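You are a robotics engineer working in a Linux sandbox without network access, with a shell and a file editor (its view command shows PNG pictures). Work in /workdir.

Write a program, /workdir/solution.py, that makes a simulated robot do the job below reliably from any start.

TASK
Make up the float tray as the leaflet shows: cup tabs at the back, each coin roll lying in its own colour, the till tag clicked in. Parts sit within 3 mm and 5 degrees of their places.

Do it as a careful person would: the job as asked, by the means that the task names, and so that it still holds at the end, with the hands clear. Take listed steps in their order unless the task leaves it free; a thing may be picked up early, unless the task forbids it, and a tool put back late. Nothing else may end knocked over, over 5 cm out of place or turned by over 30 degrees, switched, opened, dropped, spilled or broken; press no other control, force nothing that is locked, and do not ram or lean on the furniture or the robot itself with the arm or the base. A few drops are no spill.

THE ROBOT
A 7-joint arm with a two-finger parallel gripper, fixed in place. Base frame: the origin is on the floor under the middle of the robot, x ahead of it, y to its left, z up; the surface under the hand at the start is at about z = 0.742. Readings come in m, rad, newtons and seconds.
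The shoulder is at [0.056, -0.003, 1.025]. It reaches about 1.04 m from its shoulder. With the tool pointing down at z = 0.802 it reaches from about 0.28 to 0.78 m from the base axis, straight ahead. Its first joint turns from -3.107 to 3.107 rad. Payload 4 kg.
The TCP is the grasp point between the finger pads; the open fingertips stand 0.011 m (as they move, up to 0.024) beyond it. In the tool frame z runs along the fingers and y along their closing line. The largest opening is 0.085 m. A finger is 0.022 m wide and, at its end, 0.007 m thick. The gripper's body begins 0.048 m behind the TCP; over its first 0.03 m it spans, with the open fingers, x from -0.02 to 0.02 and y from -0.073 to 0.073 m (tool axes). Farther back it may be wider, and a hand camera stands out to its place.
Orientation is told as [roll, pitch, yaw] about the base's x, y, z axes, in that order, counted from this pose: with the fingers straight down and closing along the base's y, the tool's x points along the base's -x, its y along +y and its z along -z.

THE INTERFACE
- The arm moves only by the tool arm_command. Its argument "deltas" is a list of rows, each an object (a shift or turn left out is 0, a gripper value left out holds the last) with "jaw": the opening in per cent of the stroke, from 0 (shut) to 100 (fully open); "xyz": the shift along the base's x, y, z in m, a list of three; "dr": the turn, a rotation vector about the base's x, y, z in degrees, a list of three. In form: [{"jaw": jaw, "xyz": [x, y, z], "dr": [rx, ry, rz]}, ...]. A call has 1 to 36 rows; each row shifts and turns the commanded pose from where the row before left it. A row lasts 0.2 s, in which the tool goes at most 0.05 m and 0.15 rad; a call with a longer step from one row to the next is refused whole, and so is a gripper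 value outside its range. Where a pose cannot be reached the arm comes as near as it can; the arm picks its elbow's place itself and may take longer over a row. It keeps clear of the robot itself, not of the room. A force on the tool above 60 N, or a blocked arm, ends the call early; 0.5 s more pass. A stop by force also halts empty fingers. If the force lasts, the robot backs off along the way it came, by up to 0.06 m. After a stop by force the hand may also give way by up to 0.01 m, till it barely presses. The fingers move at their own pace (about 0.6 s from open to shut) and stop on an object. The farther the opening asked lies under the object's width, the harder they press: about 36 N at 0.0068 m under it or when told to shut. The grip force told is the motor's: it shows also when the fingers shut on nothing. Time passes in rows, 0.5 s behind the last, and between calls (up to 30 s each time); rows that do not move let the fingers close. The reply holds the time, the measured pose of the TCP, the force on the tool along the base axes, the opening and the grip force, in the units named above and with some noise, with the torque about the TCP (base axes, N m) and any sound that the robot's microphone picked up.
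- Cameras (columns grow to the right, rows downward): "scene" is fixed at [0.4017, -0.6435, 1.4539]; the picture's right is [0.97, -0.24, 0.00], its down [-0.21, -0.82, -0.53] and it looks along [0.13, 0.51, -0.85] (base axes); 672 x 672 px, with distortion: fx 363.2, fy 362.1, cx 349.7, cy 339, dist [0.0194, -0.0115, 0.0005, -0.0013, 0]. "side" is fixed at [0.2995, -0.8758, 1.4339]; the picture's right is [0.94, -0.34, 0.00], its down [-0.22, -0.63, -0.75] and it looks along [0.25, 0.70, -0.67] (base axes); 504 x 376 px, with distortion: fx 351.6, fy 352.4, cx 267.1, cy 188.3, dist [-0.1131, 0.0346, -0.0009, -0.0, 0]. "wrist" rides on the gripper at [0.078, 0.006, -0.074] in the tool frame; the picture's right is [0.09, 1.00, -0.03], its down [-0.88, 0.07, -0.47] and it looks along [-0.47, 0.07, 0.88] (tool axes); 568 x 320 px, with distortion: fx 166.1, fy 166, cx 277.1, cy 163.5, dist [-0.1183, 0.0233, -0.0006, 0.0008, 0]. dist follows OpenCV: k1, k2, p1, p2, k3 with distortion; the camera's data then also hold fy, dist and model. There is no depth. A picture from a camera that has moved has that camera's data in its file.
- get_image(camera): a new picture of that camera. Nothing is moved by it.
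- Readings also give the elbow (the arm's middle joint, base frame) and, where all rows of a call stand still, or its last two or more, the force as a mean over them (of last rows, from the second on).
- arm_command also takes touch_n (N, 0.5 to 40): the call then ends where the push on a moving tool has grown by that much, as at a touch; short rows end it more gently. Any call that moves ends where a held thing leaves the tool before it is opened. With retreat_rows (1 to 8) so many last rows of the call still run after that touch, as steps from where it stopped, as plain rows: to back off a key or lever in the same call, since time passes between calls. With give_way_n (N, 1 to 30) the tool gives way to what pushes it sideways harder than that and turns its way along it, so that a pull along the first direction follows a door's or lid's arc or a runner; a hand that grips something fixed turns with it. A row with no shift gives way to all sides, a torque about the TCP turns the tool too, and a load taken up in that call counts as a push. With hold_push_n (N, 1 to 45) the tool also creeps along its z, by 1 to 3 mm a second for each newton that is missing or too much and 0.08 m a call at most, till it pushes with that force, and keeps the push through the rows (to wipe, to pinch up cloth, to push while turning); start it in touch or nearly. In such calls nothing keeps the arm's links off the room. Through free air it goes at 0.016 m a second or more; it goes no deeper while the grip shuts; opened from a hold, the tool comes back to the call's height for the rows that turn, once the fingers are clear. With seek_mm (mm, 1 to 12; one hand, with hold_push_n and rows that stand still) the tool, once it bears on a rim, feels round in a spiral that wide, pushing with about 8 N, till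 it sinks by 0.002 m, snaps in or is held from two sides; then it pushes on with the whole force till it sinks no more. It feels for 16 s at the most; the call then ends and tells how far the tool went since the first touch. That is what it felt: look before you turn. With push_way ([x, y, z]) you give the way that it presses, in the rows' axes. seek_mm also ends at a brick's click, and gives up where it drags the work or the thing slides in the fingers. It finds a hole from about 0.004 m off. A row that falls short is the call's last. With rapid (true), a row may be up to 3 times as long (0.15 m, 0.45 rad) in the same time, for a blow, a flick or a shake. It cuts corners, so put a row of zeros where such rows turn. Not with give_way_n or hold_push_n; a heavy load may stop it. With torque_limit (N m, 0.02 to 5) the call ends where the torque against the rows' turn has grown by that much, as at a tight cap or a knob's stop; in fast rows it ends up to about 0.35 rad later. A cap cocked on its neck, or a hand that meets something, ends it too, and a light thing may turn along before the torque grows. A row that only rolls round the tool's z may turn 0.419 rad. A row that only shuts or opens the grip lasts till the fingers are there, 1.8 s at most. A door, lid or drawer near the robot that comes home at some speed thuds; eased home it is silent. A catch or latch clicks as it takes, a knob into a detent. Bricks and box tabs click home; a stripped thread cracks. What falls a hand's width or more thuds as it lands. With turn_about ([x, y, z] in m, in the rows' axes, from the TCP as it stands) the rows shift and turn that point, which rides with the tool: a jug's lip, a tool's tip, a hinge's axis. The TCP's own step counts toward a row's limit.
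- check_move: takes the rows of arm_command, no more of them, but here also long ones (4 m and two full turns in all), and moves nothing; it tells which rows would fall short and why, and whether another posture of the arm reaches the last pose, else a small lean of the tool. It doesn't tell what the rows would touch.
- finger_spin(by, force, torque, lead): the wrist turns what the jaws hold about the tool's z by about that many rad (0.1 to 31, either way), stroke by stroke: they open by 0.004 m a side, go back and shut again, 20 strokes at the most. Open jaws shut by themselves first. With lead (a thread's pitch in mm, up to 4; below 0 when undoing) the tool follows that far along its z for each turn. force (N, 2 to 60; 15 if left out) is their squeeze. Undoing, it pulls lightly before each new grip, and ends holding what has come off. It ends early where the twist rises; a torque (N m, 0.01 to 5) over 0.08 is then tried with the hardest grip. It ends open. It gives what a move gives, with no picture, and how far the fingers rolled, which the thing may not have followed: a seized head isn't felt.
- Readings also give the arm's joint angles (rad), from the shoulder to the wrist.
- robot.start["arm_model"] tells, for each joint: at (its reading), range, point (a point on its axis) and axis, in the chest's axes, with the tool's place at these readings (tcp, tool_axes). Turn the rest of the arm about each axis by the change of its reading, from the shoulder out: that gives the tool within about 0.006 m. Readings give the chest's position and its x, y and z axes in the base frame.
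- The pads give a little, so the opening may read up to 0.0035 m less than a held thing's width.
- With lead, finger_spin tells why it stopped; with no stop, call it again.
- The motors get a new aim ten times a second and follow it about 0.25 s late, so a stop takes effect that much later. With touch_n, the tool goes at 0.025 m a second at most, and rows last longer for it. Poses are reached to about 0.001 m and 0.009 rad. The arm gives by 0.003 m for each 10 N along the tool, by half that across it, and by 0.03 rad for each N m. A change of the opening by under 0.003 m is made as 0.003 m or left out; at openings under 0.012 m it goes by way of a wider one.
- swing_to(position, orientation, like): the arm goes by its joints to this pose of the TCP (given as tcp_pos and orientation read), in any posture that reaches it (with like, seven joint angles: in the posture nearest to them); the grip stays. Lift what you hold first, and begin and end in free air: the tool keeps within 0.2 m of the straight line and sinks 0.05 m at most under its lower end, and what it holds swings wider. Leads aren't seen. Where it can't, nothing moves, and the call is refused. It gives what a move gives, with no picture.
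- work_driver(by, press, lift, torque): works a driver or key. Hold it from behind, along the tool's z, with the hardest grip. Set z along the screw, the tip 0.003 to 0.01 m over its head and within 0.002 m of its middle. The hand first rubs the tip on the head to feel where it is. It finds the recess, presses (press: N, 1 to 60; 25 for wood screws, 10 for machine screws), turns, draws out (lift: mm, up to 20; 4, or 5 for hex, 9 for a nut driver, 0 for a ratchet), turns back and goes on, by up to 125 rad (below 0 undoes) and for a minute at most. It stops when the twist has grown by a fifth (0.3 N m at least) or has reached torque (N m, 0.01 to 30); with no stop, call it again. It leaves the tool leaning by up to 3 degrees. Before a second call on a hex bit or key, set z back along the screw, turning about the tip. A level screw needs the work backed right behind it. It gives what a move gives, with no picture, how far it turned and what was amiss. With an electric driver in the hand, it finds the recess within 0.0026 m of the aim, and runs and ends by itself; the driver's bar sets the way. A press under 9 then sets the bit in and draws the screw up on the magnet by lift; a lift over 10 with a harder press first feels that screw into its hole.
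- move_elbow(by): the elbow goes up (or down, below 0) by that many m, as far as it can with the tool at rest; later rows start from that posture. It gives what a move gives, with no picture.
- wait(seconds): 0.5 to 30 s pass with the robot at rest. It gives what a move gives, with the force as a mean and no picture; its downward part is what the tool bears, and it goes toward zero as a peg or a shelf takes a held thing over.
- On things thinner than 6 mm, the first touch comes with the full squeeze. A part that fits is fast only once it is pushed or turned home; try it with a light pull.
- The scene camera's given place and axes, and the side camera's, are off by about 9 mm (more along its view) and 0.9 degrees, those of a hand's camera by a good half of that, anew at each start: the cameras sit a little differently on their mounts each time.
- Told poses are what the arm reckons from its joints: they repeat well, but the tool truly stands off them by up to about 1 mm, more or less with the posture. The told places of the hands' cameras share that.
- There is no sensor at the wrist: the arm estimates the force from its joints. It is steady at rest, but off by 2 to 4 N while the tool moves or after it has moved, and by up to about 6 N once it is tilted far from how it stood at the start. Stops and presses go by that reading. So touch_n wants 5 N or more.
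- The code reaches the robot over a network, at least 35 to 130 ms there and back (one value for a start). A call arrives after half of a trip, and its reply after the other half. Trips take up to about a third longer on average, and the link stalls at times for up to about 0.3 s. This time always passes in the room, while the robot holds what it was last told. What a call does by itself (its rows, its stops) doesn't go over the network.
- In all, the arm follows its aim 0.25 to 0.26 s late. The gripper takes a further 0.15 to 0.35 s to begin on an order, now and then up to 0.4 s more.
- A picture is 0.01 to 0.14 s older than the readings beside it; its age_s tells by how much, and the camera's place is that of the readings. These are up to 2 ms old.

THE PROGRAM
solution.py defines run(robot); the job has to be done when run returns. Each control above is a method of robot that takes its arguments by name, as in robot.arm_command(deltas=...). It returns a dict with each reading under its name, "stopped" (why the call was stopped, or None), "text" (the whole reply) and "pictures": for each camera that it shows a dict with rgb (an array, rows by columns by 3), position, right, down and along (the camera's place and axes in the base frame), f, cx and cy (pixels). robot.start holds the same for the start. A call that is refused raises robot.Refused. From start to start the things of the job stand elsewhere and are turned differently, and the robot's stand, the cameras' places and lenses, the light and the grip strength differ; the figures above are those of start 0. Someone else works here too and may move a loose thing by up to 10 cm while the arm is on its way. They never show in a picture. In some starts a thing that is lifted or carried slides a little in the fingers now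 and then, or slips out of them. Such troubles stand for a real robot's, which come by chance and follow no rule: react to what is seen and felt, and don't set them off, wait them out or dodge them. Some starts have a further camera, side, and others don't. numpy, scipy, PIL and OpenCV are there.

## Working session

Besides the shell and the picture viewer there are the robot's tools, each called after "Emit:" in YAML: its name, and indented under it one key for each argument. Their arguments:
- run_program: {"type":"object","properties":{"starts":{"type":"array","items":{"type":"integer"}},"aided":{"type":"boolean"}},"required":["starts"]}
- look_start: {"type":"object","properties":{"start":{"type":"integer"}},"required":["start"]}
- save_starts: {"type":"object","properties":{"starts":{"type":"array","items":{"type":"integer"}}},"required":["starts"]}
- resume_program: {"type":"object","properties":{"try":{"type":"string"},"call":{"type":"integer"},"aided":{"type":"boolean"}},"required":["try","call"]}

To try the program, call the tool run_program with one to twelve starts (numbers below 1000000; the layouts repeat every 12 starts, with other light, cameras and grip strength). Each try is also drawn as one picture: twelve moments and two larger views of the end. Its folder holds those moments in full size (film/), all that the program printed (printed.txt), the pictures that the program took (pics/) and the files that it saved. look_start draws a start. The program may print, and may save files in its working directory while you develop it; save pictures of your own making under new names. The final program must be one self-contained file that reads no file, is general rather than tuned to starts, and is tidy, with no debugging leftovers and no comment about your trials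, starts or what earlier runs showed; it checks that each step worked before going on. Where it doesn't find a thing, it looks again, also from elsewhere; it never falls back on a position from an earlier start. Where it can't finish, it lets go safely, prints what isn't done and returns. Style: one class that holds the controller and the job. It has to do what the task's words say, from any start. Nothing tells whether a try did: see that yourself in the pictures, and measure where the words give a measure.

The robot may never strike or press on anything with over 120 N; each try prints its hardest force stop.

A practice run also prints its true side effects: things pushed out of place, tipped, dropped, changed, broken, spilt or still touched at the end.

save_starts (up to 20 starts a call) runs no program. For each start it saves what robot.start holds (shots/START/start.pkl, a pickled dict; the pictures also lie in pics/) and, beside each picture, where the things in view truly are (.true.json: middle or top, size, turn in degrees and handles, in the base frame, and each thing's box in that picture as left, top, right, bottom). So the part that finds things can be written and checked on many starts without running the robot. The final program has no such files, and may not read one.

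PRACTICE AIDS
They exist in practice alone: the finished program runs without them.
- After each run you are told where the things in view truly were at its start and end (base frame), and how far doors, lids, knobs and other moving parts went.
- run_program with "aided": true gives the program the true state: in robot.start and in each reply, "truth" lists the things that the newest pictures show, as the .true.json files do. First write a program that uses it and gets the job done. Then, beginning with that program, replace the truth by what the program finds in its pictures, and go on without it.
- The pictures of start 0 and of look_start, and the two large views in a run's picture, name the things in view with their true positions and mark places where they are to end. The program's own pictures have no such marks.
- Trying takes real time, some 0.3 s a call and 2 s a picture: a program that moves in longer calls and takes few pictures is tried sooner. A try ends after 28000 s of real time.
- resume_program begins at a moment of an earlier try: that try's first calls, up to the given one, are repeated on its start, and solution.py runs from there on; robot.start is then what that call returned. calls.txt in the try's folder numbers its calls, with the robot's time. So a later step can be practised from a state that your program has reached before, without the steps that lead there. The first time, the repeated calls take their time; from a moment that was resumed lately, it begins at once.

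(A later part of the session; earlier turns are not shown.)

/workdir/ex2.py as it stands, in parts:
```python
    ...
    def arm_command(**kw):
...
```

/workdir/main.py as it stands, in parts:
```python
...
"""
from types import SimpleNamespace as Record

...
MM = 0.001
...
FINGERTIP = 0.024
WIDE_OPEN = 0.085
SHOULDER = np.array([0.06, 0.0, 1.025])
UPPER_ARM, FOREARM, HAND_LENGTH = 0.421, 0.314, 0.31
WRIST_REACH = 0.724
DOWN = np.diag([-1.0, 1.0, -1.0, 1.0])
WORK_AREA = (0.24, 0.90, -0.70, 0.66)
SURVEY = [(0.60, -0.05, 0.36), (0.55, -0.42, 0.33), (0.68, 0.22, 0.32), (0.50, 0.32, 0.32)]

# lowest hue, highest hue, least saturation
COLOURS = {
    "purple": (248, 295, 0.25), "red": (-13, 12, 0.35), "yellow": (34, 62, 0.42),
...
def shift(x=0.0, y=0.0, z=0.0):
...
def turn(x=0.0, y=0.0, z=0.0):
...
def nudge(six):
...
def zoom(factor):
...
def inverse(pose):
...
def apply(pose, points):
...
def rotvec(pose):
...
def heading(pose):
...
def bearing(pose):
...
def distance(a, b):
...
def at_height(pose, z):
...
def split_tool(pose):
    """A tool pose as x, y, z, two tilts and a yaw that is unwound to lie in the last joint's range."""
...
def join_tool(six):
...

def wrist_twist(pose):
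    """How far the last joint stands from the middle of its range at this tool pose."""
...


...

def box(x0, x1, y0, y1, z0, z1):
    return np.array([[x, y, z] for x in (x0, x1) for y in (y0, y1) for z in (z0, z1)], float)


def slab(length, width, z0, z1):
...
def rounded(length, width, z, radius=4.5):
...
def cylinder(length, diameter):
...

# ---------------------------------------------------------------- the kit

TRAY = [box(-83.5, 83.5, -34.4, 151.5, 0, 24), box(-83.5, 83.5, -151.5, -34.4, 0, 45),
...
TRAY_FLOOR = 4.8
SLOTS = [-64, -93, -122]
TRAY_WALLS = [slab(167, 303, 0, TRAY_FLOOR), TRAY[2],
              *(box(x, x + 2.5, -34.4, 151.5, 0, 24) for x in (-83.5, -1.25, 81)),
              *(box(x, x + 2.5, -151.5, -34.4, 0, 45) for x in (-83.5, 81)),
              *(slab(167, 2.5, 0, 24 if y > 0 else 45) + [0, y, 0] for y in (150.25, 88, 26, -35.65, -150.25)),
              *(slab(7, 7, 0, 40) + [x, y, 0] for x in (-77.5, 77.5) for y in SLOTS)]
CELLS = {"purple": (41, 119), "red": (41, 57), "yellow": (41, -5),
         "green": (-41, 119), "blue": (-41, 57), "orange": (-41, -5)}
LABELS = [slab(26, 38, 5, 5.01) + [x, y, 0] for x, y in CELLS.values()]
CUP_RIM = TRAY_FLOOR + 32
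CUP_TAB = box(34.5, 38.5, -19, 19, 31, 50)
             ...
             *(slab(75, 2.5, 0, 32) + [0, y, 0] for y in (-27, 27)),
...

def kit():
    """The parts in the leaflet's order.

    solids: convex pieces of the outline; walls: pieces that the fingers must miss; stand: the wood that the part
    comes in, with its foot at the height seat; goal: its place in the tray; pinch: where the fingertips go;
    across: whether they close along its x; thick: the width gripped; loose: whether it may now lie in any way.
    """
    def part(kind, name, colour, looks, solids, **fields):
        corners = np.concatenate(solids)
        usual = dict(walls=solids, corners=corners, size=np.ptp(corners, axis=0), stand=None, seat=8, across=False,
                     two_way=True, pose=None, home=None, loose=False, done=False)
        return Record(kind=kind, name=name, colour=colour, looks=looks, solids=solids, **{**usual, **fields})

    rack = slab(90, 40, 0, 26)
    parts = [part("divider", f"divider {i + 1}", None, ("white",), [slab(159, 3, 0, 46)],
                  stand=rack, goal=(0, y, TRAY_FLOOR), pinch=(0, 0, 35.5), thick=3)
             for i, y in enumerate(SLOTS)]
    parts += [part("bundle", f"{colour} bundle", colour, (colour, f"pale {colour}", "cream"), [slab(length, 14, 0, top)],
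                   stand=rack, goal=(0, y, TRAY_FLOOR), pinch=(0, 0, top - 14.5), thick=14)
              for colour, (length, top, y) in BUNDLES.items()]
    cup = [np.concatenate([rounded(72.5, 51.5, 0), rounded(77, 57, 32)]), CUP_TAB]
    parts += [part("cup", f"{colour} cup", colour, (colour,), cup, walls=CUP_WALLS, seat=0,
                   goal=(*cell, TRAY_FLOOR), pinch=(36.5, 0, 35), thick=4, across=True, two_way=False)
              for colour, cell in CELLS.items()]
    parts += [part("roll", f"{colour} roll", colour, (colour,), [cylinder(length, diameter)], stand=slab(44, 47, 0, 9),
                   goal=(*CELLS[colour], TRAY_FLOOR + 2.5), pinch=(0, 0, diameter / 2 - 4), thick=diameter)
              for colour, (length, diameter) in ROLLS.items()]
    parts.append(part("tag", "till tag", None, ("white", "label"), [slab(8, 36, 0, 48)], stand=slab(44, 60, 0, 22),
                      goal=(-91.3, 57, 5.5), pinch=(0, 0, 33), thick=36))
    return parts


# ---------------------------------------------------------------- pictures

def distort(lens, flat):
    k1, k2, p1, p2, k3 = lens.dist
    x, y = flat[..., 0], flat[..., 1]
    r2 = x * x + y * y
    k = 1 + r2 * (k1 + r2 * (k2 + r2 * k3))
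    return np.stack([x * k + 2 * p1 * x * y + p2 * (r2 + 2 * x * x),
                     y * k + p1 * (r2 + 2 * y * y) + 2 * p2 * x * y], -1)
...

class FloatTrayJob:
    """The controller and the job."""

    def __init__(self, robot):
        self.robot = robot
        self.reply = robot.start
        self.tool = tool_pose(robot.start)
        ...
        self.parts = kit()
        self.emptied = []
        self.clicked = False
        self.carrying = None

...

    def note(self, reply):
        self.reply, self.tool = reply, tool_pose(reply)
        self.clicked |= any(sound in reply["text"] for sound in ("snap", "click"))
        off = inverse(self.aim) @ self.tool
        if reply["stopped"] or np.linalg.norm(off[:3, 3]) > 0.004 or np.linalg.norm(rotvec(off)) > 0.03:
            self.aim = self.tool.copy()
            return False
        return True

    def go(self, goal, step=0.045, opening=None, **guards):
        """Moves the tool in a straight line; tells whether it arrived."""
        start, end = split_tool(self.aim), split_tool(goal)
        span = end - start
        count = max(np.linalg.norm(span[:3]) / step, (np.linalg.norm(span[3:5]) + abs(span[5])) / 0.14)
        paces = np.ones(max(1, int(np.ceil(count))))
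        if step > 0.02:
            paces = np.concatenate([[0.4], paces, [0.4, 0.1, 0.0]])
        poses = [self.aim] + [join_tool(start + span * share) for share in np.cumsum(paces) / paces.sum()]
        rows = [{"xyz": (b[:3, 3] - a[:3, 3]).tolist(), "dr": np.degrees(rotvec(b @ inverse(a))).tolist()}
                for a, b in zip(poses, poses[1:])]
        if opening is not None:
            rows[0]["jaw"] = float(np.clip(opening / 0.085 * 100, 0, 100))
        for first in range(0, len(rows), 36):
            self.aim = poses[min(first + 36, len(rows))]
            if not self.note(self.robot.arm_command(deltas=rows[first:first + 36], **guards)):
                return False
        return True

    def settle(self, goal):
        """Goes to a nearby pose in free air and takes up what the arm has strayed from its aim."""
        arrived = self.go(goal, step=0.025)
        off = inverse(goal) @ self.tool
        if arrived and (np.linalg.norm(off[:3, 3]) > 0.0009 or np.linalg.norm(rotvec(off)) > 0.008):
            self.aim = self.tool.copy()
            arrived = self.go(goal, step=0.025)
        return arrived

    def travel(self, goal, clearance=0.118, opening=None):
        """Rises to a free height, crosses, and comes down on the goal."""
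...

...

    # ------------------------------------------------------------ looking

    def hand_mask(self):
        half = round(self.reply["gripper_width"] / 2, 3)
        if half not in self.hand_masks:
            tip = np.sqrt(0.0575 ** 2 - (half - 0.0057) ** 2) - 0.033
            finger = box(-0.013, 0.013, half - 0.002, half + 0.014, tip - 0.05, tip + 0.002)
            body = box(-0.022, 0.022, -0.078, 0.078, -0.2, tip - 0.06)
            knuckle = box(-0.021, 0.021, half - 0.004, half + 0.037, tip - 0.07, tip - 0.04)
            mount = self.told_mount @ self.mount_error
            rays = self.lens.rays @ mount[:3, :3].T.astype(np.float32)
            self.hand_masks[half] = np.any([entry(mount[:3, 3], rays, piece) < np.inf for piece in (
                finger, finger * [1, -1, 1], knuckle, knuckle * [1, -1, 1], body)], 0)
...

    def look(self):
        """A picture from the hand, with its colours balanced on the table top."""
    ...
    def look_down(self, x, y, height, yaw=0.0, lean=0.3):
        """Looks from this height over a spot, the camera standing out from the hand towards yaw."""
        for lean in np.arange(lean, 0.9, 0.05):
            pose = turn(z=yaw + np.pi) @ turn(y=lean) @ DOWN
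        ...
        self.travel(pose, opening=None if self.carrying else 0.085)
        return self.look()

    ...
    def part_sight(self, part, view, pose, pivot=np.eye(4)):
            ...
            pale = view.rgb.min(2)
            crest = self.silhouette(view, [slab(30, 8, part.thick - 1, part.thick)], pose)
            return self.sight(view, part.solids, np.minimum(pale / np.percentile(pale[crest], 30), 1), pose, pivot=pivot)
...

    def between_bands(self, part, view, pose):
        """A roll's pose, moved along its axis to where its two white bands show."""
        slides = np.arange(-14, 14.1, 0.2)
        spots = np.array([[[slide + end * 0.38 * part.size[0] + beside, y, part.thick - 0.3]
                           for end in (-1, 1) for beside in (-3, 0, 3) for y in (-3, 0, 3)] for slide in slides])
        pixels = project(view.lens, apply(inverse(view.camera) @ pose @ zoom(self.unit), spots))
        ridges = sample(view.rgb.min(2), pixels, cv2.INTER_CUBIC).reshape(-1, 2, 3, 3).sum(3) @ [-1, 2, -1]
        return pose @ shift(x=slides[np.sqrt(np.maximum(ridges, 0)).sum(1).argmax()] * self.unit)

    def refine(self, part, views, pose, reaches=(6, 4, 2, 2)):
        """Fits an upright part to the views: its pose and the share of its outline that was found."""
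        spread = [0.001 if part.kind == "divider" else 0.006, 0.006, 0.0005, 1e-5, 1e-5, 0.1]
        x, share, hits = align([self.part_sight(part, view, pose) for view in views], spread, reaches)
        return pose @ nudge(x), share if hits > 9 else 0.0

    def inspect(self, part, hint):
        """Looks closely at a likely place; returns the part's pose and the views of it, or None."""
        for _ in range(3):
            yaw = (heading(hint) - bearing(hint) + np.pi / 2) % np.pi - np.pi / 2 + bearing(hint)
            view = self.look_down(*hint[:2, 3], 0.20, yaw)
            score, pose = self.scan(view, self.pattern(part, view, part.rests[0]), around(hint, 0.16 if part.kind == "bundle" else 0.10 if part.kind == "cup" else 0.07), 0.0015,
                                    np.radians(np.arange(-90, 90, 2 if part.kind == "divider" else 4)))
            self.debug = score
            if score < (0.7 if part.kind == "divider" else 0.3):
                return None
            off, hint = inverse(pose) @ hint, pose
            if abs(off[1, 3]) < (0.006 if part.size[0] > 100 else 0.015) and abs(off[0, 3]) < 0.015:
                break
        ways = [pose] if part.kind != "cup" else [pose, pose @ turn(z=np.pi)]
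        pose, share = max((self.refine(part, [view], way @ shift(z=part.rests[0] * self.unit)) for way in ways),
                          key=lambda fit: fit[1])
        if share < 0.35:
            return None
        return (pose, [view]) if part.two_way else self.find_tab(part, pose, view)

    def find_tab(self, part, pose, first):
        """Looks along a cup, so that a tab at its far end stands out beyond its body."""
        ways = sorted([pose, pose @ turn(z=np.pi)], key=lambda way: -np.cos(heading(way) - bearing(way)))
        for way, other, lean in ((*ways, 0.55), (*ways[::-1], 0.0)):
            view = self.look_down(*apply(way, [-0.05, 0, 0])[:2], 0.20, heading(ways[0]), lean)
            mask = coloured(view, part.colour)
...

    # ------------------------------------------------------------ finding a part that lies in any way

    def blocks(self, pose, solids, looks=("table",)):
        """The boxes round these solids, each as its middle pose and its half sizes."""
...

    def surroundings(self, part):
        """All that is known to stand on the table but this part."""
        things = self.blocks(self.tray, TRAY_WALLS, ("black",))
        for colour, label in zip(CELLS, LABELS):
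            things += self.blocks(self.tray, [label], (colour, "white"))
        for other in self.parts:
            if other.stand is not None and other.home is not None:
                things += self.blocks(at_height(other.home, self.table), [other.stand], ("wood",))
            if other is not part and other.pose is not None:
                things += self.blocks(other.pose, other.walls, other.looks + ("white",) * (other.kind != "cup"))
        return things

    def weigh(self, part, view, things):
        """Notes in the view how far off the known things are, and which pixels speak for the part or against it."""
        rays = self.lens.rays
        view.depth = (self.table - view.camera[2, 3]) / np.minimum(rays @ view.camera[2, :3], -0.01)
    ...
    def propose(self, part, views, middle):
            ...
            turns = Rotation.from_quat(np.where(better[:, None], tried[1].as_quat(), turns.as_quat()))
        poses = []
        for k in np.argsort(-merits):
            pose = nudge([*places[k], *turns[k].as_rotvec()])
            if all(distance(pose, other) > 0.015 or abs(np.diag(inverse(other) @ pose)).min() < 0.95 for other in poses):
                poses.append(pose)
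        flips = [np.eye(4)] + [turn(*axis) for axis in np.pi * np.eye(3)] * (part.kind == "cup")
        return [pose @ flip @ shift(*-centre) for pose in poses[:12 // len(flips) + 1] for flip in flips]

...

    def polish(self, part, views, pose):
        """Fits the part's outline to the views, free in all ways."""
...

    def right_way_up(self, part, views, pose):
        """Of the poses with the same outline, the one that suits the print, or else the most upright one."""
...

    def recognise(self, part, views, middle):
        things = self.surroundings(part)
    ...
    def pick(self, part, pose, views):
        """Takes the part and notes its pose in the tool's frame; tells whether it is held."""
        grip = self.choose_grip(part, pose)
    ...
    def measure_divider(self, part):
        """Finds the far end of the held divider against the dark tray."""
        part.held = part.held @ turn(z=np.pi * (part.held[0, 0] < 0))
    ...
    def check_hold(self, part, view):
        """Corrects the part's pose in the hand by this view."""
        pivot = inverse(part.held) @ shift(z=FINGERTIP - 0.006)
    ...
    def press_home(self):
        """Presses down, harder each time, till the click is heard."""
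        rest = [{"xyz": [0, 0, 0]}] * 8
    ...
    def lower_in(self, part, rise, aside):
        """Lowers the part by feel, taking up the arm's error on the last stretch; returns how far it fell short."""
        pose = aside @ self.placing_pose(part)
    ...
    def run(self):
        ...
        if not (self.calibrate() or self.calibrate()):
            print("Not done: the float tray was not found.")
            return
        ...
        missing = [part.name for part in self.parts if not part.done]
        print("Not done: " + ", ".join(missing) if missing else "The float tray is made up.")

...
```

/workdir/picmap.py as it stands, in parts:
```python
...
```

View /workdir/start0/pics/000_scene.png

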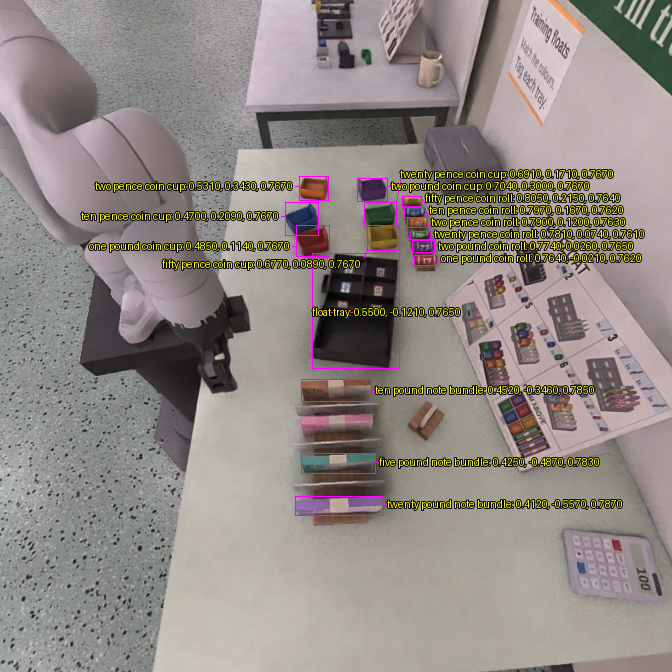

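```bash
cd /workdir && python3 - <<'E'
import pickle,json,glob,numpy as np
s=pickle.load(open('shots/0/start.pkl','rb'))
print([k for k in s]); 
am=s['arm_model']; print(type(am), [ (j['range']) for j in am['joints']] if isinstance(am,dict) and 'joints' in am else am)
for k in range(12):
    f=glob.glob(f'shots/{k}/**/*scene.true.json',recursive=True)[0]
    T=json.load(open(f)); T=T if isinstance(T,list) else T.get('things',T)
    if k==0: print(T[0] if isinstance(T,list) else list(T.items())[0])
    print(k,[ (t['name'][:10],t.get('middle') or t.get('center') or t.get('centre'),t.get('turn') or t.get('yaw_deg')) for t in T if 'tray' in t['name']])
E
grep -n "lower_in(till" runs/010_*/log.txt | cut -c1-150
```

```text
['stopped', 'text', 't', 'tcp_pos', 'orientation', 'contact_force', 'wrist_torque', 'gripper_width', 'grip_force', 'joint angles', 'elbow', 'chest position', 'chest axes', 'pictures', 'arm_model']
<class 'dict'> {'at': [-0.9793, 0.30648, 0.00681, 1.71042, -0.00297, 1.12417, -2.15409], 'range': [[-3.05433, 3.05433], [-2.19911, 2.19911], [-3.05433, 3.05433], [0.03491, 2.53073], [-3.05433, 3.05433], [-2.04204, 2.04204], [-3.05433, 3.05433]], 'point': [[0.06, 0.0, -0.1284], [0.0555, -0.003, 0.0], [0.0856, -0.0592, 0.2006], [0.1263, -0.1084, 0.4011], [0.2353, -0.2618, 0.3112], [0.2881, -0.3414, 0.2655], [0.2884, -0.3413, 0.098]], 'axis': [[0.0, 0.0, 1.0], [0.8302, 0.5575, 0.0], [-0.1682, 0.2505, -0.9534], [0.8338, 0.5521, -0.0021], [-0.4973, 0.7527, 0.4315], [0.8345, 0.551, 0.0007], [-0.0008, 0.0, 1.0]], 'slides': [False, False, False, False, False, False, False], 'tcp': [0.2886, -0.3413, -0.044], 'tool_axes': [[-1.0, -0.0003, -0.0008], [-0.0003, 1.0, 0.0], [0.0008, 0.0, -1.0]]}
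{'name': 'float tray', 'centre': [0.55, -0.121, 0.765], 'size': [0.311, 0.187, 0.046], 'yaw': -111.0, 'tilt': 0, 'foot_top_z': [0.742, 0.788], 'box': [312, 253, 399, 368]}
0 [('float tray', [0.55, -0.121, 0.765], None)]
1 [('float tray', [0.527, -0.038, 0.757], None)]
2 [('float tray', [0.57, -0.156, 0.76], None)]
3 [('float tray', [0.566, 0.005, 0.774], None)]
4 [('float tray', [0.54, -0.043, 0.77], None)]
5 [('float tray', [0.559, -0.082, 0.771], None)]
6 [('float tray', [0.549, -0.011, 0.773], None)]
7 [('float tray', [0.542, -0.054, 0.758], None)]
8 [('float tray', [0.579, -0.014, 0.761], None)]
9 [('float tray', [0.562, -0.128, 0.759], None)]
10 [('float tray', [0.551, 0.022, 0.763], None)]
11 [('float tray', [0.533, -0.081, 0.757], None)]
runs/010_start1/log.txt:667: 527  864.6   lower_in(till tag 0.02341 <0.0 0.0 0.0|0.0 0.0 0.0>) -> 0.0007351 
runs/010_start2/log.txt:671: 533  881.0   lower_in(till tag 0.02559 <0.0 0.0 0.0|0.0 0.0 0.0>) -> 0.0006139 
runs/010_start4/log.txt:654: 523  858.3   lower_in(till tag 0.02396 <0.0 0.0 0.0|0.0 0.0 0.0>) -> -0.0002865 
runs/010_start6/log.txt:655: 506  834.8   lower_in(till tag 0.0258 <0.0 0.0 0.0|0.0 0.0 0.0>) -> 0.01604 
runs/010_start6/log.txt:661: 510  839.5   lower_in(till tag 0.0258 <0.0 0.0 0.0|0.0 0.0 0.0>) -> 0.01454 
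runs/010_start6/log.txt:667: 515  845.6   lower_in(till tag 0.0258 <1.5 0.2 -0.0|0.0 0.0 0.0>) -> 0.01824 
runs/010_start6/log.txt:673: 519  850.4   lower_in(till tag 0.0258 <-1.5 -0.2 0.0|0.0 0.0 0.0>) -> 0.01394 
runs/010_start6/log.txt:679: 523  855.2   lower_in(till tag 0.0258 <-0.2 1.5 -0.0|0.0 0.0 0.0>) -> 0.01474 
runs/010_start6/log.txt:685: 528  861.5   lower_in(till tag 0.0258 <0.2 -1.5 0.0|0.0 0.0 0.0>) -> 0.01614 
runs/010_start7/log.txt:842: 756 1260.7   lower_in(till tag 0.0243 <0.0 0.0 0.0|0.0 0.0 0.0>) -> 0.001084 
runs/010_start9/log.txt:824: 634 1058.2   lower_in(till tag 0.02507 <0.0 0.0 0.0|0.0 0.0 0.0>) -> 4.524e-05 
```

```bash
cd /workdir
sed -n 636,662p runs/010_start6/log.txt | cut -c1-210; python3 mo.py 3 1.0 010_6:493,497,503
```

```text
 485  797.5   best_guess(till tag) -> [[0.8178 <699.0 237.0 748.7|0.0 0.0 -6.0>] [0.7753 <738.0 432.0 748.7|0.0 0.0 78.0>] [0.6491 <783.0 -396.0 748.7|0.0 0.0 -30.0>] [0.6451 <717.0 432.0 748.7|0.0 0.0 -6.0>]] 
 487  801.9   inspect(till tag <699.0 237.0 748.7|0.0 0.0 -6.0>) -> None DBG 0.2343
 489  806.2   inspect(till tag <738.0 432.0 748.7|0.0 0.0 78.0>) -> None DBG 0.2403
 493  813.4       align [v493] x=[  0.   -0.5   0.    0.    0.  -19. ] share=0.95 n=38
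 493  813.4    refine(till tag [v493] <800.5 -404.0 757.3|0.0 0.0 -22.0>) -> [<800.3 -404.5 757.4|0.0 0.0 -23.1> 0.95] DBG 0.953
 493  813.4   inspect(till tag <783.0 -396.0 748.7|0.0 0.0 -30.0>) -> [<800.3 -404.5 757.4|0.0 0.0 -23.1> [v493]] 
 493  813.4  find(till tag) -> [<800.3 -404.5 757.4|0.0 0.0 -23.1> [v493]] 
 496  816.8      align [v496] x=[  2.5  -1.4  -0.    0.    0.  -37.2] share=0.70 n=33
 496  816.8   refine(till tag [v496] <800.3 -404.5 757.4|0.0 0.0 -23.1> [3 2]) -> [<802.1 -406.8 757.4|0.0 0.0 -25.2> 0.7021] 
 496  816.8      align [v493 v496] x=[-0.   0.   0.  -0.   0.  -1.6] share=0.40 n=35
 496  816.8   refine(till tag [v493 v496] <800.3 -404.5 757.4|0.0 0.0 -23.1> [3 2]) -> [<800.3 -404.5 757.4|-0.0 0.0 -23.2> 0.4023] 
 499  822.3   * arm_c [7] p=[0.7911, -0.4009, 0.8175] F=[-2.9, 0.2, -3.1] w=0.0524 g=0.1 
 500  824.0   * arm_c [] p=[0.7911, -0.4009, 0.8178] F=[-2.9, 0.5, -3.1] w=0.0387 g=47.8 !! mean force: [-2.9, 0.31, -3.13]
 500  824.0  pick(till tag <800.3 -404.5 757.4|0.0 0.0 -23.1> [v493]) -> True 
 504  831.1      align [v504] x=[ 0.9  0.   0.   0.   0.  -0.3] share=0.08 n=3
 504  831.1   check_hold(till tag v504) -> None 
 504  831.1      align [v504] x=[0.  0.3 0.  0.  0.  1.4] share=0.80 n=102
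 504  831.1   tray_shift(v504) -> [0.     0.0003 0.     0.     0.     0.0014] 
 506  834.8    * arm_c [7] p=[0.4405, 0.033, 0.8311] F=[-1.6, -0.3, -2.1] w=0.0387 g=47.5 !! stopped in row 6: the force on the tool changed by as much as was asked; the commanded pose now lies on the row's lin
 506  834.8   lower_in(till tag 0.0258 <0.0 0.0 0.0|0.0 0.0 0.0>) -> 0.01604 
 508  836.0      align [v508] x=[ 0.8  0.1  0.   0.   0.  -0.3] share=0.11 n=4
 508  836.0   check_hold(till tag v508) -> None 
 508  836.0      align [v508] x=[ 0.1  0.1  0.   0.  -0.   0.8] share=0.85 n=102
 508  836.0   tray_shift(v508) -> [ 0.0001  0.0001  0.      0.     -0.      0.0008] 
 510  839.5    * arm_c [7] p=[0.4398, 0.0335, 0.8296] F=[-4.4, -0.6, -2.4] w=0.0387 g=48.0 !! stopped in row 6: the force on the tool changed by as much as was asked; the commanded pose now lies on the row's li
 510  839.5   lower_in(till tag 0.0258 <0.0 0.0 0.0|0.0 0.0 0.0>) -> 0.01454 
 512  840.8      align [v512] x=[ 0.8  0.1  0.   0.   0.  -0.4] share=0.14 n=5
```

View /workdir/v/m.png

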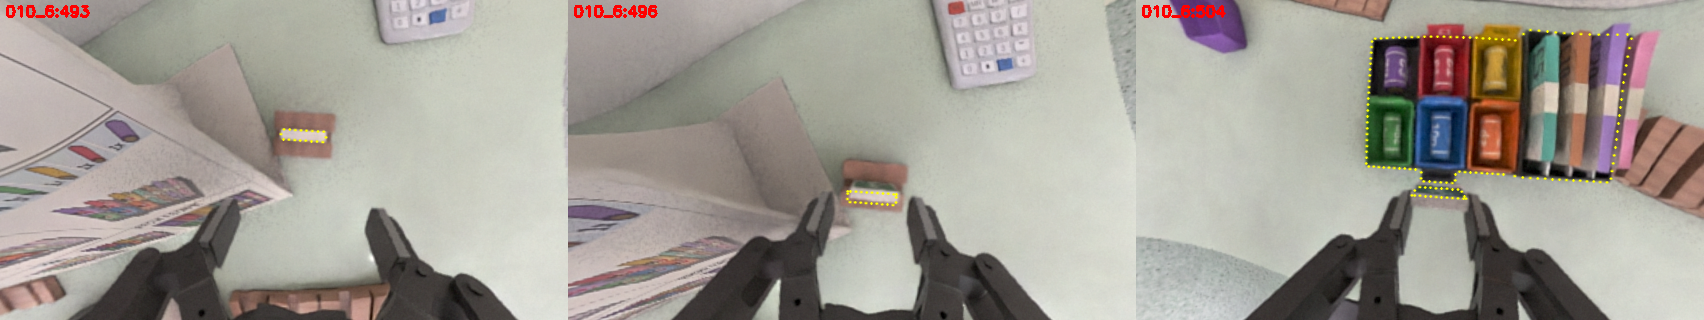

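```bash
cd /workdir && python3 - <<'E'
import cv2,glob,numpy as np
ims=[]
for k in range(12):
    f=glob.glob(f'shots/{k}/**/*scene.png',recursive=True)[0]
    im=cv2.resize(cv2.imread(f)[90:600,110:672],None,fx=.62,fy=.62,interpolation=cv2.INTER_AREA); cv2.putText(im,str(k),(5,20),0,.7,(0,0,255),2); ims.append(im)
cv2.imwrite('v/m.png',np.vstack([np.hstack(ims[i:i+4]) for i in (0,4,8)]))
E
ls runs/010_start6; grep -i -E "side eff|pushed|leaflet" -r runs/010_start6/*.txt | head -5
```

```text
calls.txt
film
film.png
log.txt
ov.pkl
pics
printed.txt
rec.pkl
solution.py
state.pkl
```

View /workdir/v/m.png

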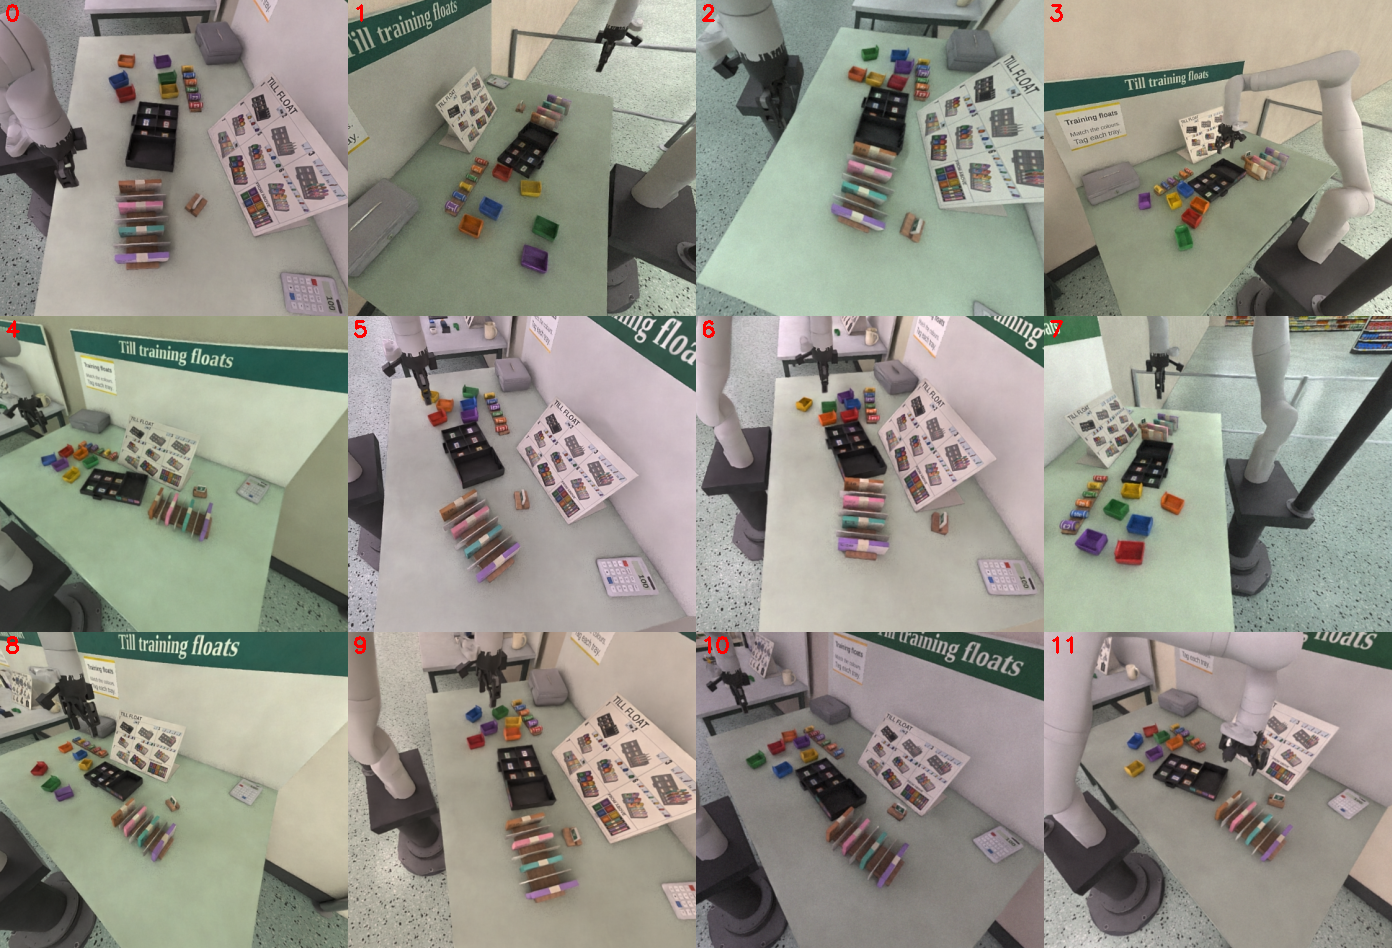

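```bash
cd /workdir && cp main.py main_v2a.py && cat > edit2.py <<'E'
s=open('main_v2a.py').read()
def rep(a,b,cnt=1):
    global s
    assert s.count(a)>=1,a
    s=s.replace(a,b,cnt)
def cut(a,b,new):
    global s
    i=s.index(a); j=s.index(b,i); s=s[:i]+new+s[j:]

rep('''(0.50, 0.32, 0.32)]
''','''(0.50, 0.32, 0.32)]
# views round a spot: x, y, height, lean
RING = [(0, 0, 0.30, 0.3), (0.01, 0.15, 0.24, 0.3), (-0.13, 0, 0.22, 0.6), (0.01, -0.15, 0.24, 0.3), (0.11, 0, 0.25, 0)]
''')
cut('def wrist_twist','def box(','''def pulled_in(pose, least, most):
    """The pose, moved towards the shoulder or away from it till its distance lies in this range."""
    out = (pose[:3, 3] - SHOULDER) * [1, 1, 0]
    return shift(*out * (np.clip(np.linalg.norm(out), least, most) / np.linalg.norm(out) - 1)) @ pose


def path(a, b, shares):
    """Tool poses on the way from a to b, which is straight but for a bend round the robot's base."""
    start, end = split_tool(a), split_tool(b)
    least = min(0.42, *(distance(pose, shift(*SHOULDER)) for pose in (a, b)))
    return [pulled_in(join_tool(start + (end - start) * share), least, np.inf) for share in shares]


def wrist_twist(pose):
    """How far the last joint stands from the middle of its range at this tool pose."""
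    return abs(split_tool(pose)[5] - bearing(pose) - np.pi)


def within_reach(pose):
    """Whether the arm gets there with its elbow up and ahead of the shoulder."""
    wrist = apply(pose, [0, 0, -HAND_LENGTH]) - SHOULDER
    return 0.27 < np.linalg.norm(wrist) < WRIST_REACH and np.linalg.norm(wrist - [0, 0, UPPER_ARM]) > FOREARM + 0.02


def lean_to_reach(pose):
    """The tool pose, leant outward or inward about its TCP as far as the arm needs."""
    axis = np.array([np.sin(bearing(pose)), -np.cos(bearing(pose)), 0])
    leant = (pose @ turn(*pose[:3, :3].T @ axis * angle) for angle in sorted(np.arange(-20, 40) * 0.02, key=abs))
    return next(filter(within_reach, leant), pose)


''')
rep('''# ---------------------------------------------------------------- the kit
''','''def blocks(pose, solids, unit=1.0, looks=("table",)):
    """The boxes round these solids, each as its middle pose and its half sizes."""
    return [Record(pose=pose @ shift(*(solid.min(0) + solid.max(0)) / 2 * unit), half=np.ptp(solid, axis=0) / 2 * unit,
                   looks=looks) for solid in solids]


def gap(first, second):
    """The least room between two groups of blocks, by their separating axes; below zero where they overlap."""
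    a, b = np.broadcast_arrays(np.array([[each.pose[:3].T] for each in first]), [each.pose[:3].T for each in second])
    sides = np.concatenate([a[..., :3, :], b[..., :3, :]], 2)
    halves = np.concatenate(np.broadcast_arrays([[each.half] for each in first], [each.half for each in second]), 2)
    axes = np.concatenate([sides, np.cross(a[..., :3, None, :], b[..., None, :3, :]).reshape(*a.shape[:2], 9, 3)], 2) + 1e-9
    axes /= np.linalg.norm(axes, axis=-1, keepdims=True)
    apart = abs(axes @ (a - b)[..., 3, :, None]) - abs(axes @ sides.swapaxes(2, 3)) @ halves[..., None]
    return apart.max(2).min()


def fingertip(opening):
    """How far beyond the TCP the fingers end at this opening."""
    return np.sqrt(0.0575 ** 2 - (opening / 2 - 0.0057) ** 2) - 0.033


def gripper(opening):
    """Boxes round the fingertips, the fingers, their knuckles and the palm, in the tool's frame."""
    half, tip = opening / 2, fingertip(opening)
    side = [box(-0.011, 0.011, half, half + 0.007, tip - 0.006, tip),
            box(-0.011, 0.011, half, half + 0.012, tip - 0.044, tip - 0.006),
            box(-0.019, 0.019, half, half + 0.033, tip - 0.07, tip - 0.043)]
    return side + [piece * [1, -1, 1] for piece in side] + [slab(0.04, 0.12, -0.078, -0.048)]


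def hand(tool, opening):
    """The gripper, its camera and the wrist as blocks."""
    return blocks(tool, gripper(opening) + [box(0, 0.10, -0.025, 0.035, -0.11, -0.055), slab(0.1, 0.1, -0.36, -0.078)])


# ---------------------------------------------------------------- the kit
''')
cut('def kit():','# ---------------------------------------------------------------- pictures','''def kit():
    """The parts in the leaflet's order.

    solids: convex pieces of the outline; walls: pieces that the fingers must miss; stand: the wood that the part
    comes in, with its foot at the height seat; goal: its place in the tray; loose: whether it may now lie in any way.
    A handle is where the fingers go, the axis along which they close and the width that they grip; only by the
    first handle can the part be set in the tray.
    """
    def part(kind, name, colour, looks, solids, **fields):
        corners = np.concatenate(solids)
        usual = dict(walls=solids, corners=corners, size=np.ptp(corners, axis=0), stand=None, seat=8, two_way=True,
                     plate=kind in ("divider", "bundle"), pose=None, home=None, loose=False, done=False)
        return Record(kind=kind, name=name, colour=colour, looks=looks, solids=solids, **{**usual, **fields})

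    def edges(height):
        return [((x, 0, height / 2), "z", height) for x in (0, 40, -40)]

    rack = slab(90, 40, 0, 26)
    parts = [part("divider", f"divider {i + 1}", None, ("white",), [slab(159, 3, 0, 46)],
                  stand=rack, goal=(0, y, TRAY_FLOOR), handles=[((0, 0, 35.5), "y", 3), *edges(46)])
             for i, y in enumerate(SLOTS)]
    parts += [part("bundle", f"{colour} bundle", colour, (colour, f"pale {colour}", "cream"), [slab(length, 14, 0, top)],
                   stand=rack, goal=(0, y, TRAY_FLOOR), handles=[((0, 0, top - 14.5), "y", 14), *edges(top)])
              for colour, (length, top, y) in BUNDLES.items()]
    cup = [np.concatenate([rounded(72.5, 51.5, 0), rounded(77, 57, 32)]), CUP_TAB]
    cup_handles = [((36.5, 0, 35), "x", 4), ((0, 0, 18), "y", 56), ((0, 27, 24), "y", 2.5), ((0, -27, 24), "y", 2.5),
                   ((-36.5, 0, 24), "x", 3), ((0, 22, 16), "z", 32), ((0, -22, 16), "z", 32)]
    parts += [part("cup", f"{colour} cup", colour, (colour,), cup, walls=CUP_WALLS, seat=0, two_way=False,
                   goal=(*cell, TRAY_FLOOR), handles=cup_handles)
              for colour, cell in CELLS.items()]
    parts += [part("roll", f"{colour} roll", colour, (colour,), [cylinder(length, width)],
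                   stand=slab(44, 47, 0, 9), goal=(*CELLS[colour], TRAY_FLOOR + 2.5),
                   handles=[((0, 0, width / 2 - 4), "y", width), *(((x, 0, width / 2), "y", width) for x in (0, 15, -15)),
                            ((0, 0, width / 2 + 5), "x", length)])
              for colour, (length, width) in ROLLS.items()]
    parts.append(part("tag", "till tag", None, ("white", "label"), [slab(8, 36, 0, 48)], stand=slab(44, 60, 0, 22),
                      goal=(-91.3, 57, 5.5), handles=[((0, 0, 33), "y", 36), ((0, 0, 30), "y", 36), ((0, 0, 30), "x", 8)]))
    return parts


''')
rep('''class FloatTrayJob:
    """The controller and the job."""
''','''class FloatTrayJob:
    """The controller and the job."""

    class Slipped(Exception):
        """The held part has left the fingers."""
''')
rep('''        self.emptied = []
''','''        self.table_edge = None
''')
cut('    def note(self','    def settle(','''    def note(self, reply):
        """Takes in a move's readings; tells whether the tool got where it was sent."""
        self.reply, self.tool = reply, tool_pose(reply)
        self.clicked |= any(sound in reply["text"] for sound in ("snap", "click"))
        off = inverse(self.aim) @ self.tool
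        arrived = not reply["stopped"] and np.linalg.norm(off[:3, 3]) < 0.004 and np.linalg.norm(rotvec(off)) < 0.03
        if not arrived:
            self.aim = self.tool.copy()
        if self.carrying:
            self.carrying.pose = self.tool @ self.carrying.held
            if not self.holds(self.carrying):
                self.carrying = None
                raise self.Slipped
        return arrived

    def go(self, goal, step=0.045, opening=None, **guards):
        """Moves the tool to a pose; tells whether it arrived."""
        def rows_along(poses):
            return [{"xyz": (b[:3, 3] - a[:3, 3]).tolist(), "dr": np.degrees(rotvec(b @ inverse(a))).tolist()}
                    for a, b in zip(poses, poses[1:])]

        count = 10 * max(max(np.linalg.norm(row["xyz"]) / step, np.linalg.norm(row["dr"]) / 7.8)
                         for row in rows_along(path(self.aim, goal, np.linspace(0, 1, 11))))
        paces = np.ones(max(1, int(np.ceil(count))))
        if step > 0.02:
            paces = np.concatenate([[0.4], paces, [0.4, 0.1, 0.0]])
        poses = [self.aim] + path(self.aim, goal, np.cumsum(paces) / paces.sum())
        rows = rows_along(poses)
        if opening is not None:
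            rows[0]["jaw"] = float(np.clip(opening / WIDE_OPEN * 100, 0, 100))
        for first in range(0, len(rows), 36):
            self.aim = poses[min(first + 36, len(rows))]
            if not self.note(self.robot.arm_command(deltas=rows[first:first + 36], **guards)):
                return False
        return True

''')
cut('    def travel(','    # ------------------------------------------------------------ looking','''    def free_level(self, poses):
        """The height of the TCP at which the hand and its load pass over all that stands on the table."""
        part, level = self.carrying, self.table + 0.118
        things = self.surroundings(part) + blocks(shift(z=self.table), [slab(4, 4, -1, 0.056)])
        for pose in poses:
            while level < self.table + 0.3:
                tool = at_height(pose, level)
                load = blocks(tool @ part.held, [part.corners], self.unit) if part else []
                if gap(hand(tool, self.reply["gripper_width"]) + load, things) > 0.012:
                    break
                level += 0.004
        return level

    def travel(self, goal, opening=None, stay_high=False):
        """Rises to a free height, crosses short of the leaflet's stand, and comes down on the goal."""
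        if np.linalg.norm(split_tool(goal) - split_tool(self.aim)) < 0.04:
            return self.go(goal, opening=opening)
        stops = [self.aim, goal]
        if abs(bearing(goal) - bearing(self.aim)) > 0.12:
            stops[1:1] = [pulled_in(pose, 0, 0.57) for pose in stops if distance(pose, shift(*SHOULDER)) > 0.64]
        level = self.free_level([pose for a, b in zip(stops, stops[1:]) for pose in path(a, b, np.linspace(0, 1, 12))])
        stops = [lean_to_reach(at_height(pose, max(level, pose[2, 3]))) for pose in stops]
        if self.aim[2, 3] < level - 0.003 and not self.go(stops[0]):
            return False
        self.keep_elbow_up()
        if not all(self.go(pose, opening=opening) for pose in stops[1:]):
            return False
        return stay_high or goal[2, 3] >= level or self.go(goal, step=0.005, touch_n=15)

    def jaws(self, opening):
        self.note(self.robot.arm_command(deltas=[{"jaw": float(np.clip(opening / WIDE_OPEN * 100, 0, 100))}]))

    def keep_elbow_up(self):
        if abs(self.reply["joint angles"][2]) > 0.7 and self.tool[2, 2] < -0.9:
            with suppress(self.robot.Refused):
                self.note(self.robot.move_elbow(by=0.3))

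    def take_posture(self):
        """Brings the elbow up and the camera to the far side, where the wrist can turn either way."""
        position = [0.48, 0.0, self.table + 0.28]
        with suppress(self.robot.Refused):
            self.note(self.robot.swing_to(position=position, orientation=[0, 0, np.pi], like=[0, 0.3, 0, 1.6, 0, 1.25, 0]))
        self.go(shift(*position) @ turn(z=np.pi) @ DOWN)

''')
rep('from types import','from contextlib import suppress\nfrom itertools import combinations_with_replacement, product\nfrom types import')
cut('    def hand_mask(','    def look(self)','''    def hand_mask(self):
        opening = round(self.reply["gripper_width"] / 2, 3) * 2
        if opening not in self.hand_masks:
            mount = self.told_mount @ self.mount_error
            rays = self.lens.rays @ mount[:3, :3].T.astype(np.float32)
            self.hand_masks[opening] = np.any([entry(mount[:3, 3], rays, np.concatenate([piece - 0.0022, piece + 0.0022]))
                                               < np.inf for piece in gripper(opening) + [slab(0.04, 0.15, -0.2, -0.048)]], 0)
        return self.hand_masks[opening]

''')
cut('        for lean in np.arange(lean, 0.9, 0.05):','        return self.look()','''        poses = []
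        for angle in sorted(lean + np.arange(-14, 12) * 0.05, key=lambda angle: abs(angle - lean)):
            pose = turn(z=yaw + np.pi) @ turn(y=angle) @ DOWN
            pose = shift(*([x, y, self.table + height] - (pose @ self.told_mount @ self.mount_error)[:3, 3])) @ pose
            poses.append(at_height(pose, max(pose[2, 3], self.table + 0.118)))
        self.travel(next(filter(within_reach, poses), pulled_in(poses[0], 0.36, 0.75)), None if self.carrying else WIDE_OPEN, True)
''')
cut('    def between_bands(','    # ------------------------------------------------------------ finding a part that lies','''    def between_bands(self, part, view, pose):
        """A roll's pose, moved along its axis to where its two white bands show, and how plainly they do."""
        slides = np.arange(-14, 14.1, 0.2)
        spots = np.array([[[slide + end * 0.38 * part.size[0] + beside, y, part.size[2] - 0.3]
                           for end in (-1, 1) for beside in (-3, 0, 3) for y in (-3, 0, 3)] for slide in slides])
        pixels = project(view.lens, apply(inverse(view.camera) @ pose @ zoom(self.unit), spots))
        ridges = sample(view.rgb.min(2), pixels, cv2.INTER_CUBIC).reshape(-1, 2, 3, 3).mean(3) @ [-0.5, 1, -0.5]
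        plain = np.sqrt(np.maximum(ridges, 0)).mean(1) ** 2
        return pose @ shift(x=slides[plain.argmax()] * self.unit), plain.max()

    def refine(self, part, views, pose, reaches=(6, 4, 2, 2)):
        """Fits an upright part to the views: its pose and the share of its outline that was found."""
        spread = [0.001 if part.kind == "divider" else 0.006, 0.006, 0.0005, 1e-5, 1e-5, 0.1]
        x, share, hits = align([self.part_sight(part, view, pose) for view in views], spread, reaches)
        return pose @ nudge(x), share if hits > 9 else 0.0

    def inspect(self, part):
        """Looks closely where the part should stand as it came; tells whether it does, and notes its pose."""
        hint = part.pose
        if hint is None:
            return False
        for _ in range(3):
            yaw = (heading(hint) - bearing(hint) + np.pi / 2) % np.pi - np.pi / 2 + bearing(hint)
            view = self.look_down(*hint[:2, 3], 0.20, yaw)
            area = around(hint, {"bundle": 0.14, "cup": 0.11}.get(part.kind, 0.07))
            score, pose = self.scan(view, self.pattern(part, view), area, 0.0015,
                                    np.radians(np.arange(-90, 90, 2 if part.kind == "divider" else 4)))
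            self.debug = score
            if score < (0.7 if part.kind == "divider" else 0.3) or distance(pose, part.pose) > 0.05:
                return False
            off, hint = inverse(pose) @ hint, pose
            if abs(off[1, 3]) < (0.006 if part.plate else 0.015) and abs(off[0, 3]) < 0.015:
                break
        ways = [pose] if part.two_way else [pose, pose @ turn(z=np.pi)]
        pose, share = max((self.refine(part, [view], way @ shift(z=part.seat * self.unit)) for way in ways),
                          key=lambda fit: fit[1])
        if share < 0.35:
            return False
        part.pose, part.views = pose, [view]
        if part.kind == "cup":
            return self.find_tab(part)
        beside = self.silhouette(view, [part.stand], hint) & ~self.silhouette(view, part.solids, pose)
        self.debug = [score, coloured(view, "wood")[beside].mean()]
        if coloured(view, "wood")[beside].mean() < 0.25:
            return False
        part.home = pose
        return True

    def find_tab(self, part):
        """Looks along a cup, so that a tab at its far end stands out beyond its body."""
        ways = sorted([part.pose, part.pose @ turn(z=np.pi)], key=lambda way: -np.cos(heading(way) - bearing(way)))
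        for way, other, lean in ((*ways, 0.55), (*ways[::-1], 0.0)):
            view = self.look_down(*apply(way, [-0.05, 0, 0])[:2], 0.20, heading(ways[0]), lean)
            mask = coloured(view, part.colour)
            body = grow(self.silhouette(view, part.solids[:1], way), 1)
            tab = self.silhouette(view, part.solids[1:], way)
            beyond = self.silhouette(view, [part.solids[1] + [0, 0, 14]], way) & ~grow(tab, 1)
            shares = [(mask & area & ~body).sum() / max(1, (area & ~body).sum()) for area in (tab, beyond)]
            self.debug = shares
            if (tab & ~body & view.clear).any() and (shares[0] < 0.35 or shares[0] - shares[1] > 0.4):
                part.views.append(view)
                part.pose, share = self.refine(part, part.views, other if shares[0] < 0.35 else way)
                return share > 0.45
        return False

    def find(self, part):
        """Notes where the part is now, looking farther and farther afield; tells whether it was found."""
        if not part.loose:
            if self.inspect(part):
                return True
            self.survey()
            if self.inspect(part):
                return True
            part.loose = True
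        if self.locate(part, part.pose):
            return True
        self.survey()
        hints = [self.spot(part) if part.colour else None, self.goal_of(part), part.home]
        if part.pose is not None:
            hints += [shift(x, y) @ part.pose for x, y in ((-0.15, 0), (0, 0.2), (0, -0.2))]
        return any(self.locate(part, hint) for hint in hints)

''')
s=s.replace('part.thick - 1, part.thick)','part.size[2] - 1, part.size[2])')
cut('    def blocks(self','    def weigh(','''    def surroundings(self, part):
        """All that is known to stand on the table but this part."""
        if self.tray is None:
            return []
        things = blocks(self.tray, TRAY_WALLS, self.unit, ("black",))
        for colour, label in zip(CELLS, LABELS):
            things += blocks(self.tray, [label], self.unit, (colour, "white"))
        for other in self.parts:
            if other.stand is not None and other.home is not None:
                things += blocks(at_height(other.home, self.table), [other.stand], self.unit, ("wood",))
            if other is not part and other.pose is not None:
                things += blocks(other.pose, other.walls, self.unit, other.looks + ("white",) * (other.kind != "cup"))
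        return things

''')
cut('    def polish(','    def right_way_up','''    def at_rest(self, part, pose):
        """The pose, tipped over to lie on the table on its nearest face."""
        middle = shift(z=part.size[2] / 2 * self.unit)
        up = pose[2, :3]
        face = np.sign(up) * (abs(up) == abs(up).max())
        if part.kind == "cup":
            face = face + [0.24 * (face[2] < 0), 0, 0.08 * (face[2] == 0)]
        tipped = pose @ middle @ turn(*Rotation.align_vectors([up], [face])[0].as_rotvec()) @ inverse(middle)
        return shift(z=self.table - apply(tipped, part.corners * self.unit)[:, 2].min()) @ tipped

    def polish(self, part, views, pose, free):
        """Fits the part's outline to the views; unless it is free, it keeps its height and tilt."""
        pivot = inverse(pose) @ shift(*apply(pose, [0, 0, part.size[2] / 2 * self.unit]))
        sights = [self.sight(view, part.solids, cv2.GaussianBlur(np.float32(view.own), (0, 0), 0.8), pose, pivot=pivot)
                  for view in views]
        slack = 1.0 if free else 1e-3
        x, _, _ = align(sights, [0.003, 0.003, 0.003 * slack, 0.08 * slack, 0.08 * slack, 0.08], [5, 3, 2])
        return pose @ pivot @ nudge(x) @ inverse(pivot)

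''')
i=s.index('    def recognise(')
s=s[:i]+open('tail.txt').read()
open('main.py','w').write(s)
E
cat > tail.txt <<'E'
    def recognise(self, part, views, hint):
        """The part's pose as these views show it, or None. What leans on nothing has to lie on the table."""
        things = self.surroundings(part)
        for view in views:
            self.weigh(part, view, things)
        kin = [each for each in self.parts if each.looks == part.looks and each.kind == part.kind]
        seats = [self.goal_of(each) for each in kin if not each.done] + [each.home for each in kin if each.loose]
        seats = [pose for pose in seats if pose is not None and distance(pose, hint) < 0.12]
        if seats and not part.colour:
            pose, share = max((self.refine(part, views, seat, (3, 2)) for seat in seats), key=lambda fit: fit[1])
            self.debug = [share]
            if share > 0.5:
                return pose
        guesses = [(pose, False) for pose in seats]
        for pose in [hint] + self.propose(part, views, hint[:2, 3]):
            pose = self.right_way_up(part, views, pose)
            guesses.append((self.at_rest(part, pose), False))
            if gap(blocks(pose, [part.corners], self.unit), things) < 0.008:
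                guesses.append((pose, True))
        poses = [self.polish(part, views, pose, free) for pose, free in guesses]
        scores = [self.agreement(part, views, pose) - 0.06 * free - 2 * max(0, distance(pose, hint) - 0.08)
                  for pose, (_, free) in zip(poses, guesses)]
        self.debug = np.round(scores, 2).tolist()
        return self.right_way_up(part, views, poses[np.argmax(scores)]) if max(scores) > 0.08 else None

    def locate(self, part, hint):
        """Looks at a spot from several sides; tells whether the part lies thereabouts, and notes its pose."""
        for _ in range(2):
            if hint is None:
                return False
            if part.kind == "roll" and distance(hint, self.goal_of(part)) < 0.08 and self.see_seat(part):
                return True
            views = [self.look_down(*pulled_in(shift(x, y) @ hint, 0.36, 0.68)[:2, 3], height, bearing(hint) / 2, lean)
                     for x, y, height, lean in RING]
            if distance(hint, self.tray) < 0.2 and not self.follow_tray(views[0]):
                self.refind_tray()
            pose = self.recognise(part, views, hint)
            if pose is not None and distance(pose, hint) < 0.09:
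                part.pose = pose
                return not self.near_seat(part) or self.see_seat(part) or part.kind != "roll"
            hint = pose
        return False

    # ------------------------------------------------------------ choosing a grip

    def usual_grips(self, part):
        """Grips by the first handle, leaning in the plane of the pads.

        The tool goes in at entry and shuts at final, both in the part's frame. Between the two, the lower finger
        raises a plate that lies aslant or flat.
        """
        point, axis, width = part.handles[0]
        width, height, depth = np.multiply([width, part.size[2], part.size[2] - point[2]], self.unit)
        up = np.copysign(1, part.pose[2, 1])
        foot = shift(y=-up * width / 2)
        swings = [swing for swing in (0, 0.4, 0.8) if swing <= part.plate * np.arcsin(min(1, abs(part.pose[2, 1])))]
        for side, lean, swing in product((0, np.pi), LEANS, swings):
            tool = (shift(*np.multiply(point, self.unit)) @ shift(z=0.006 * abs(lean) * (part.kind != "roll"))
                    @ CLOSING[axis] @ turn(z=side) @ turn(y=lean) @ shift(z=FINGERTIP) @ DOWN)
            raised = foot @ turn(x=-up * swing) @ inverse(foot)
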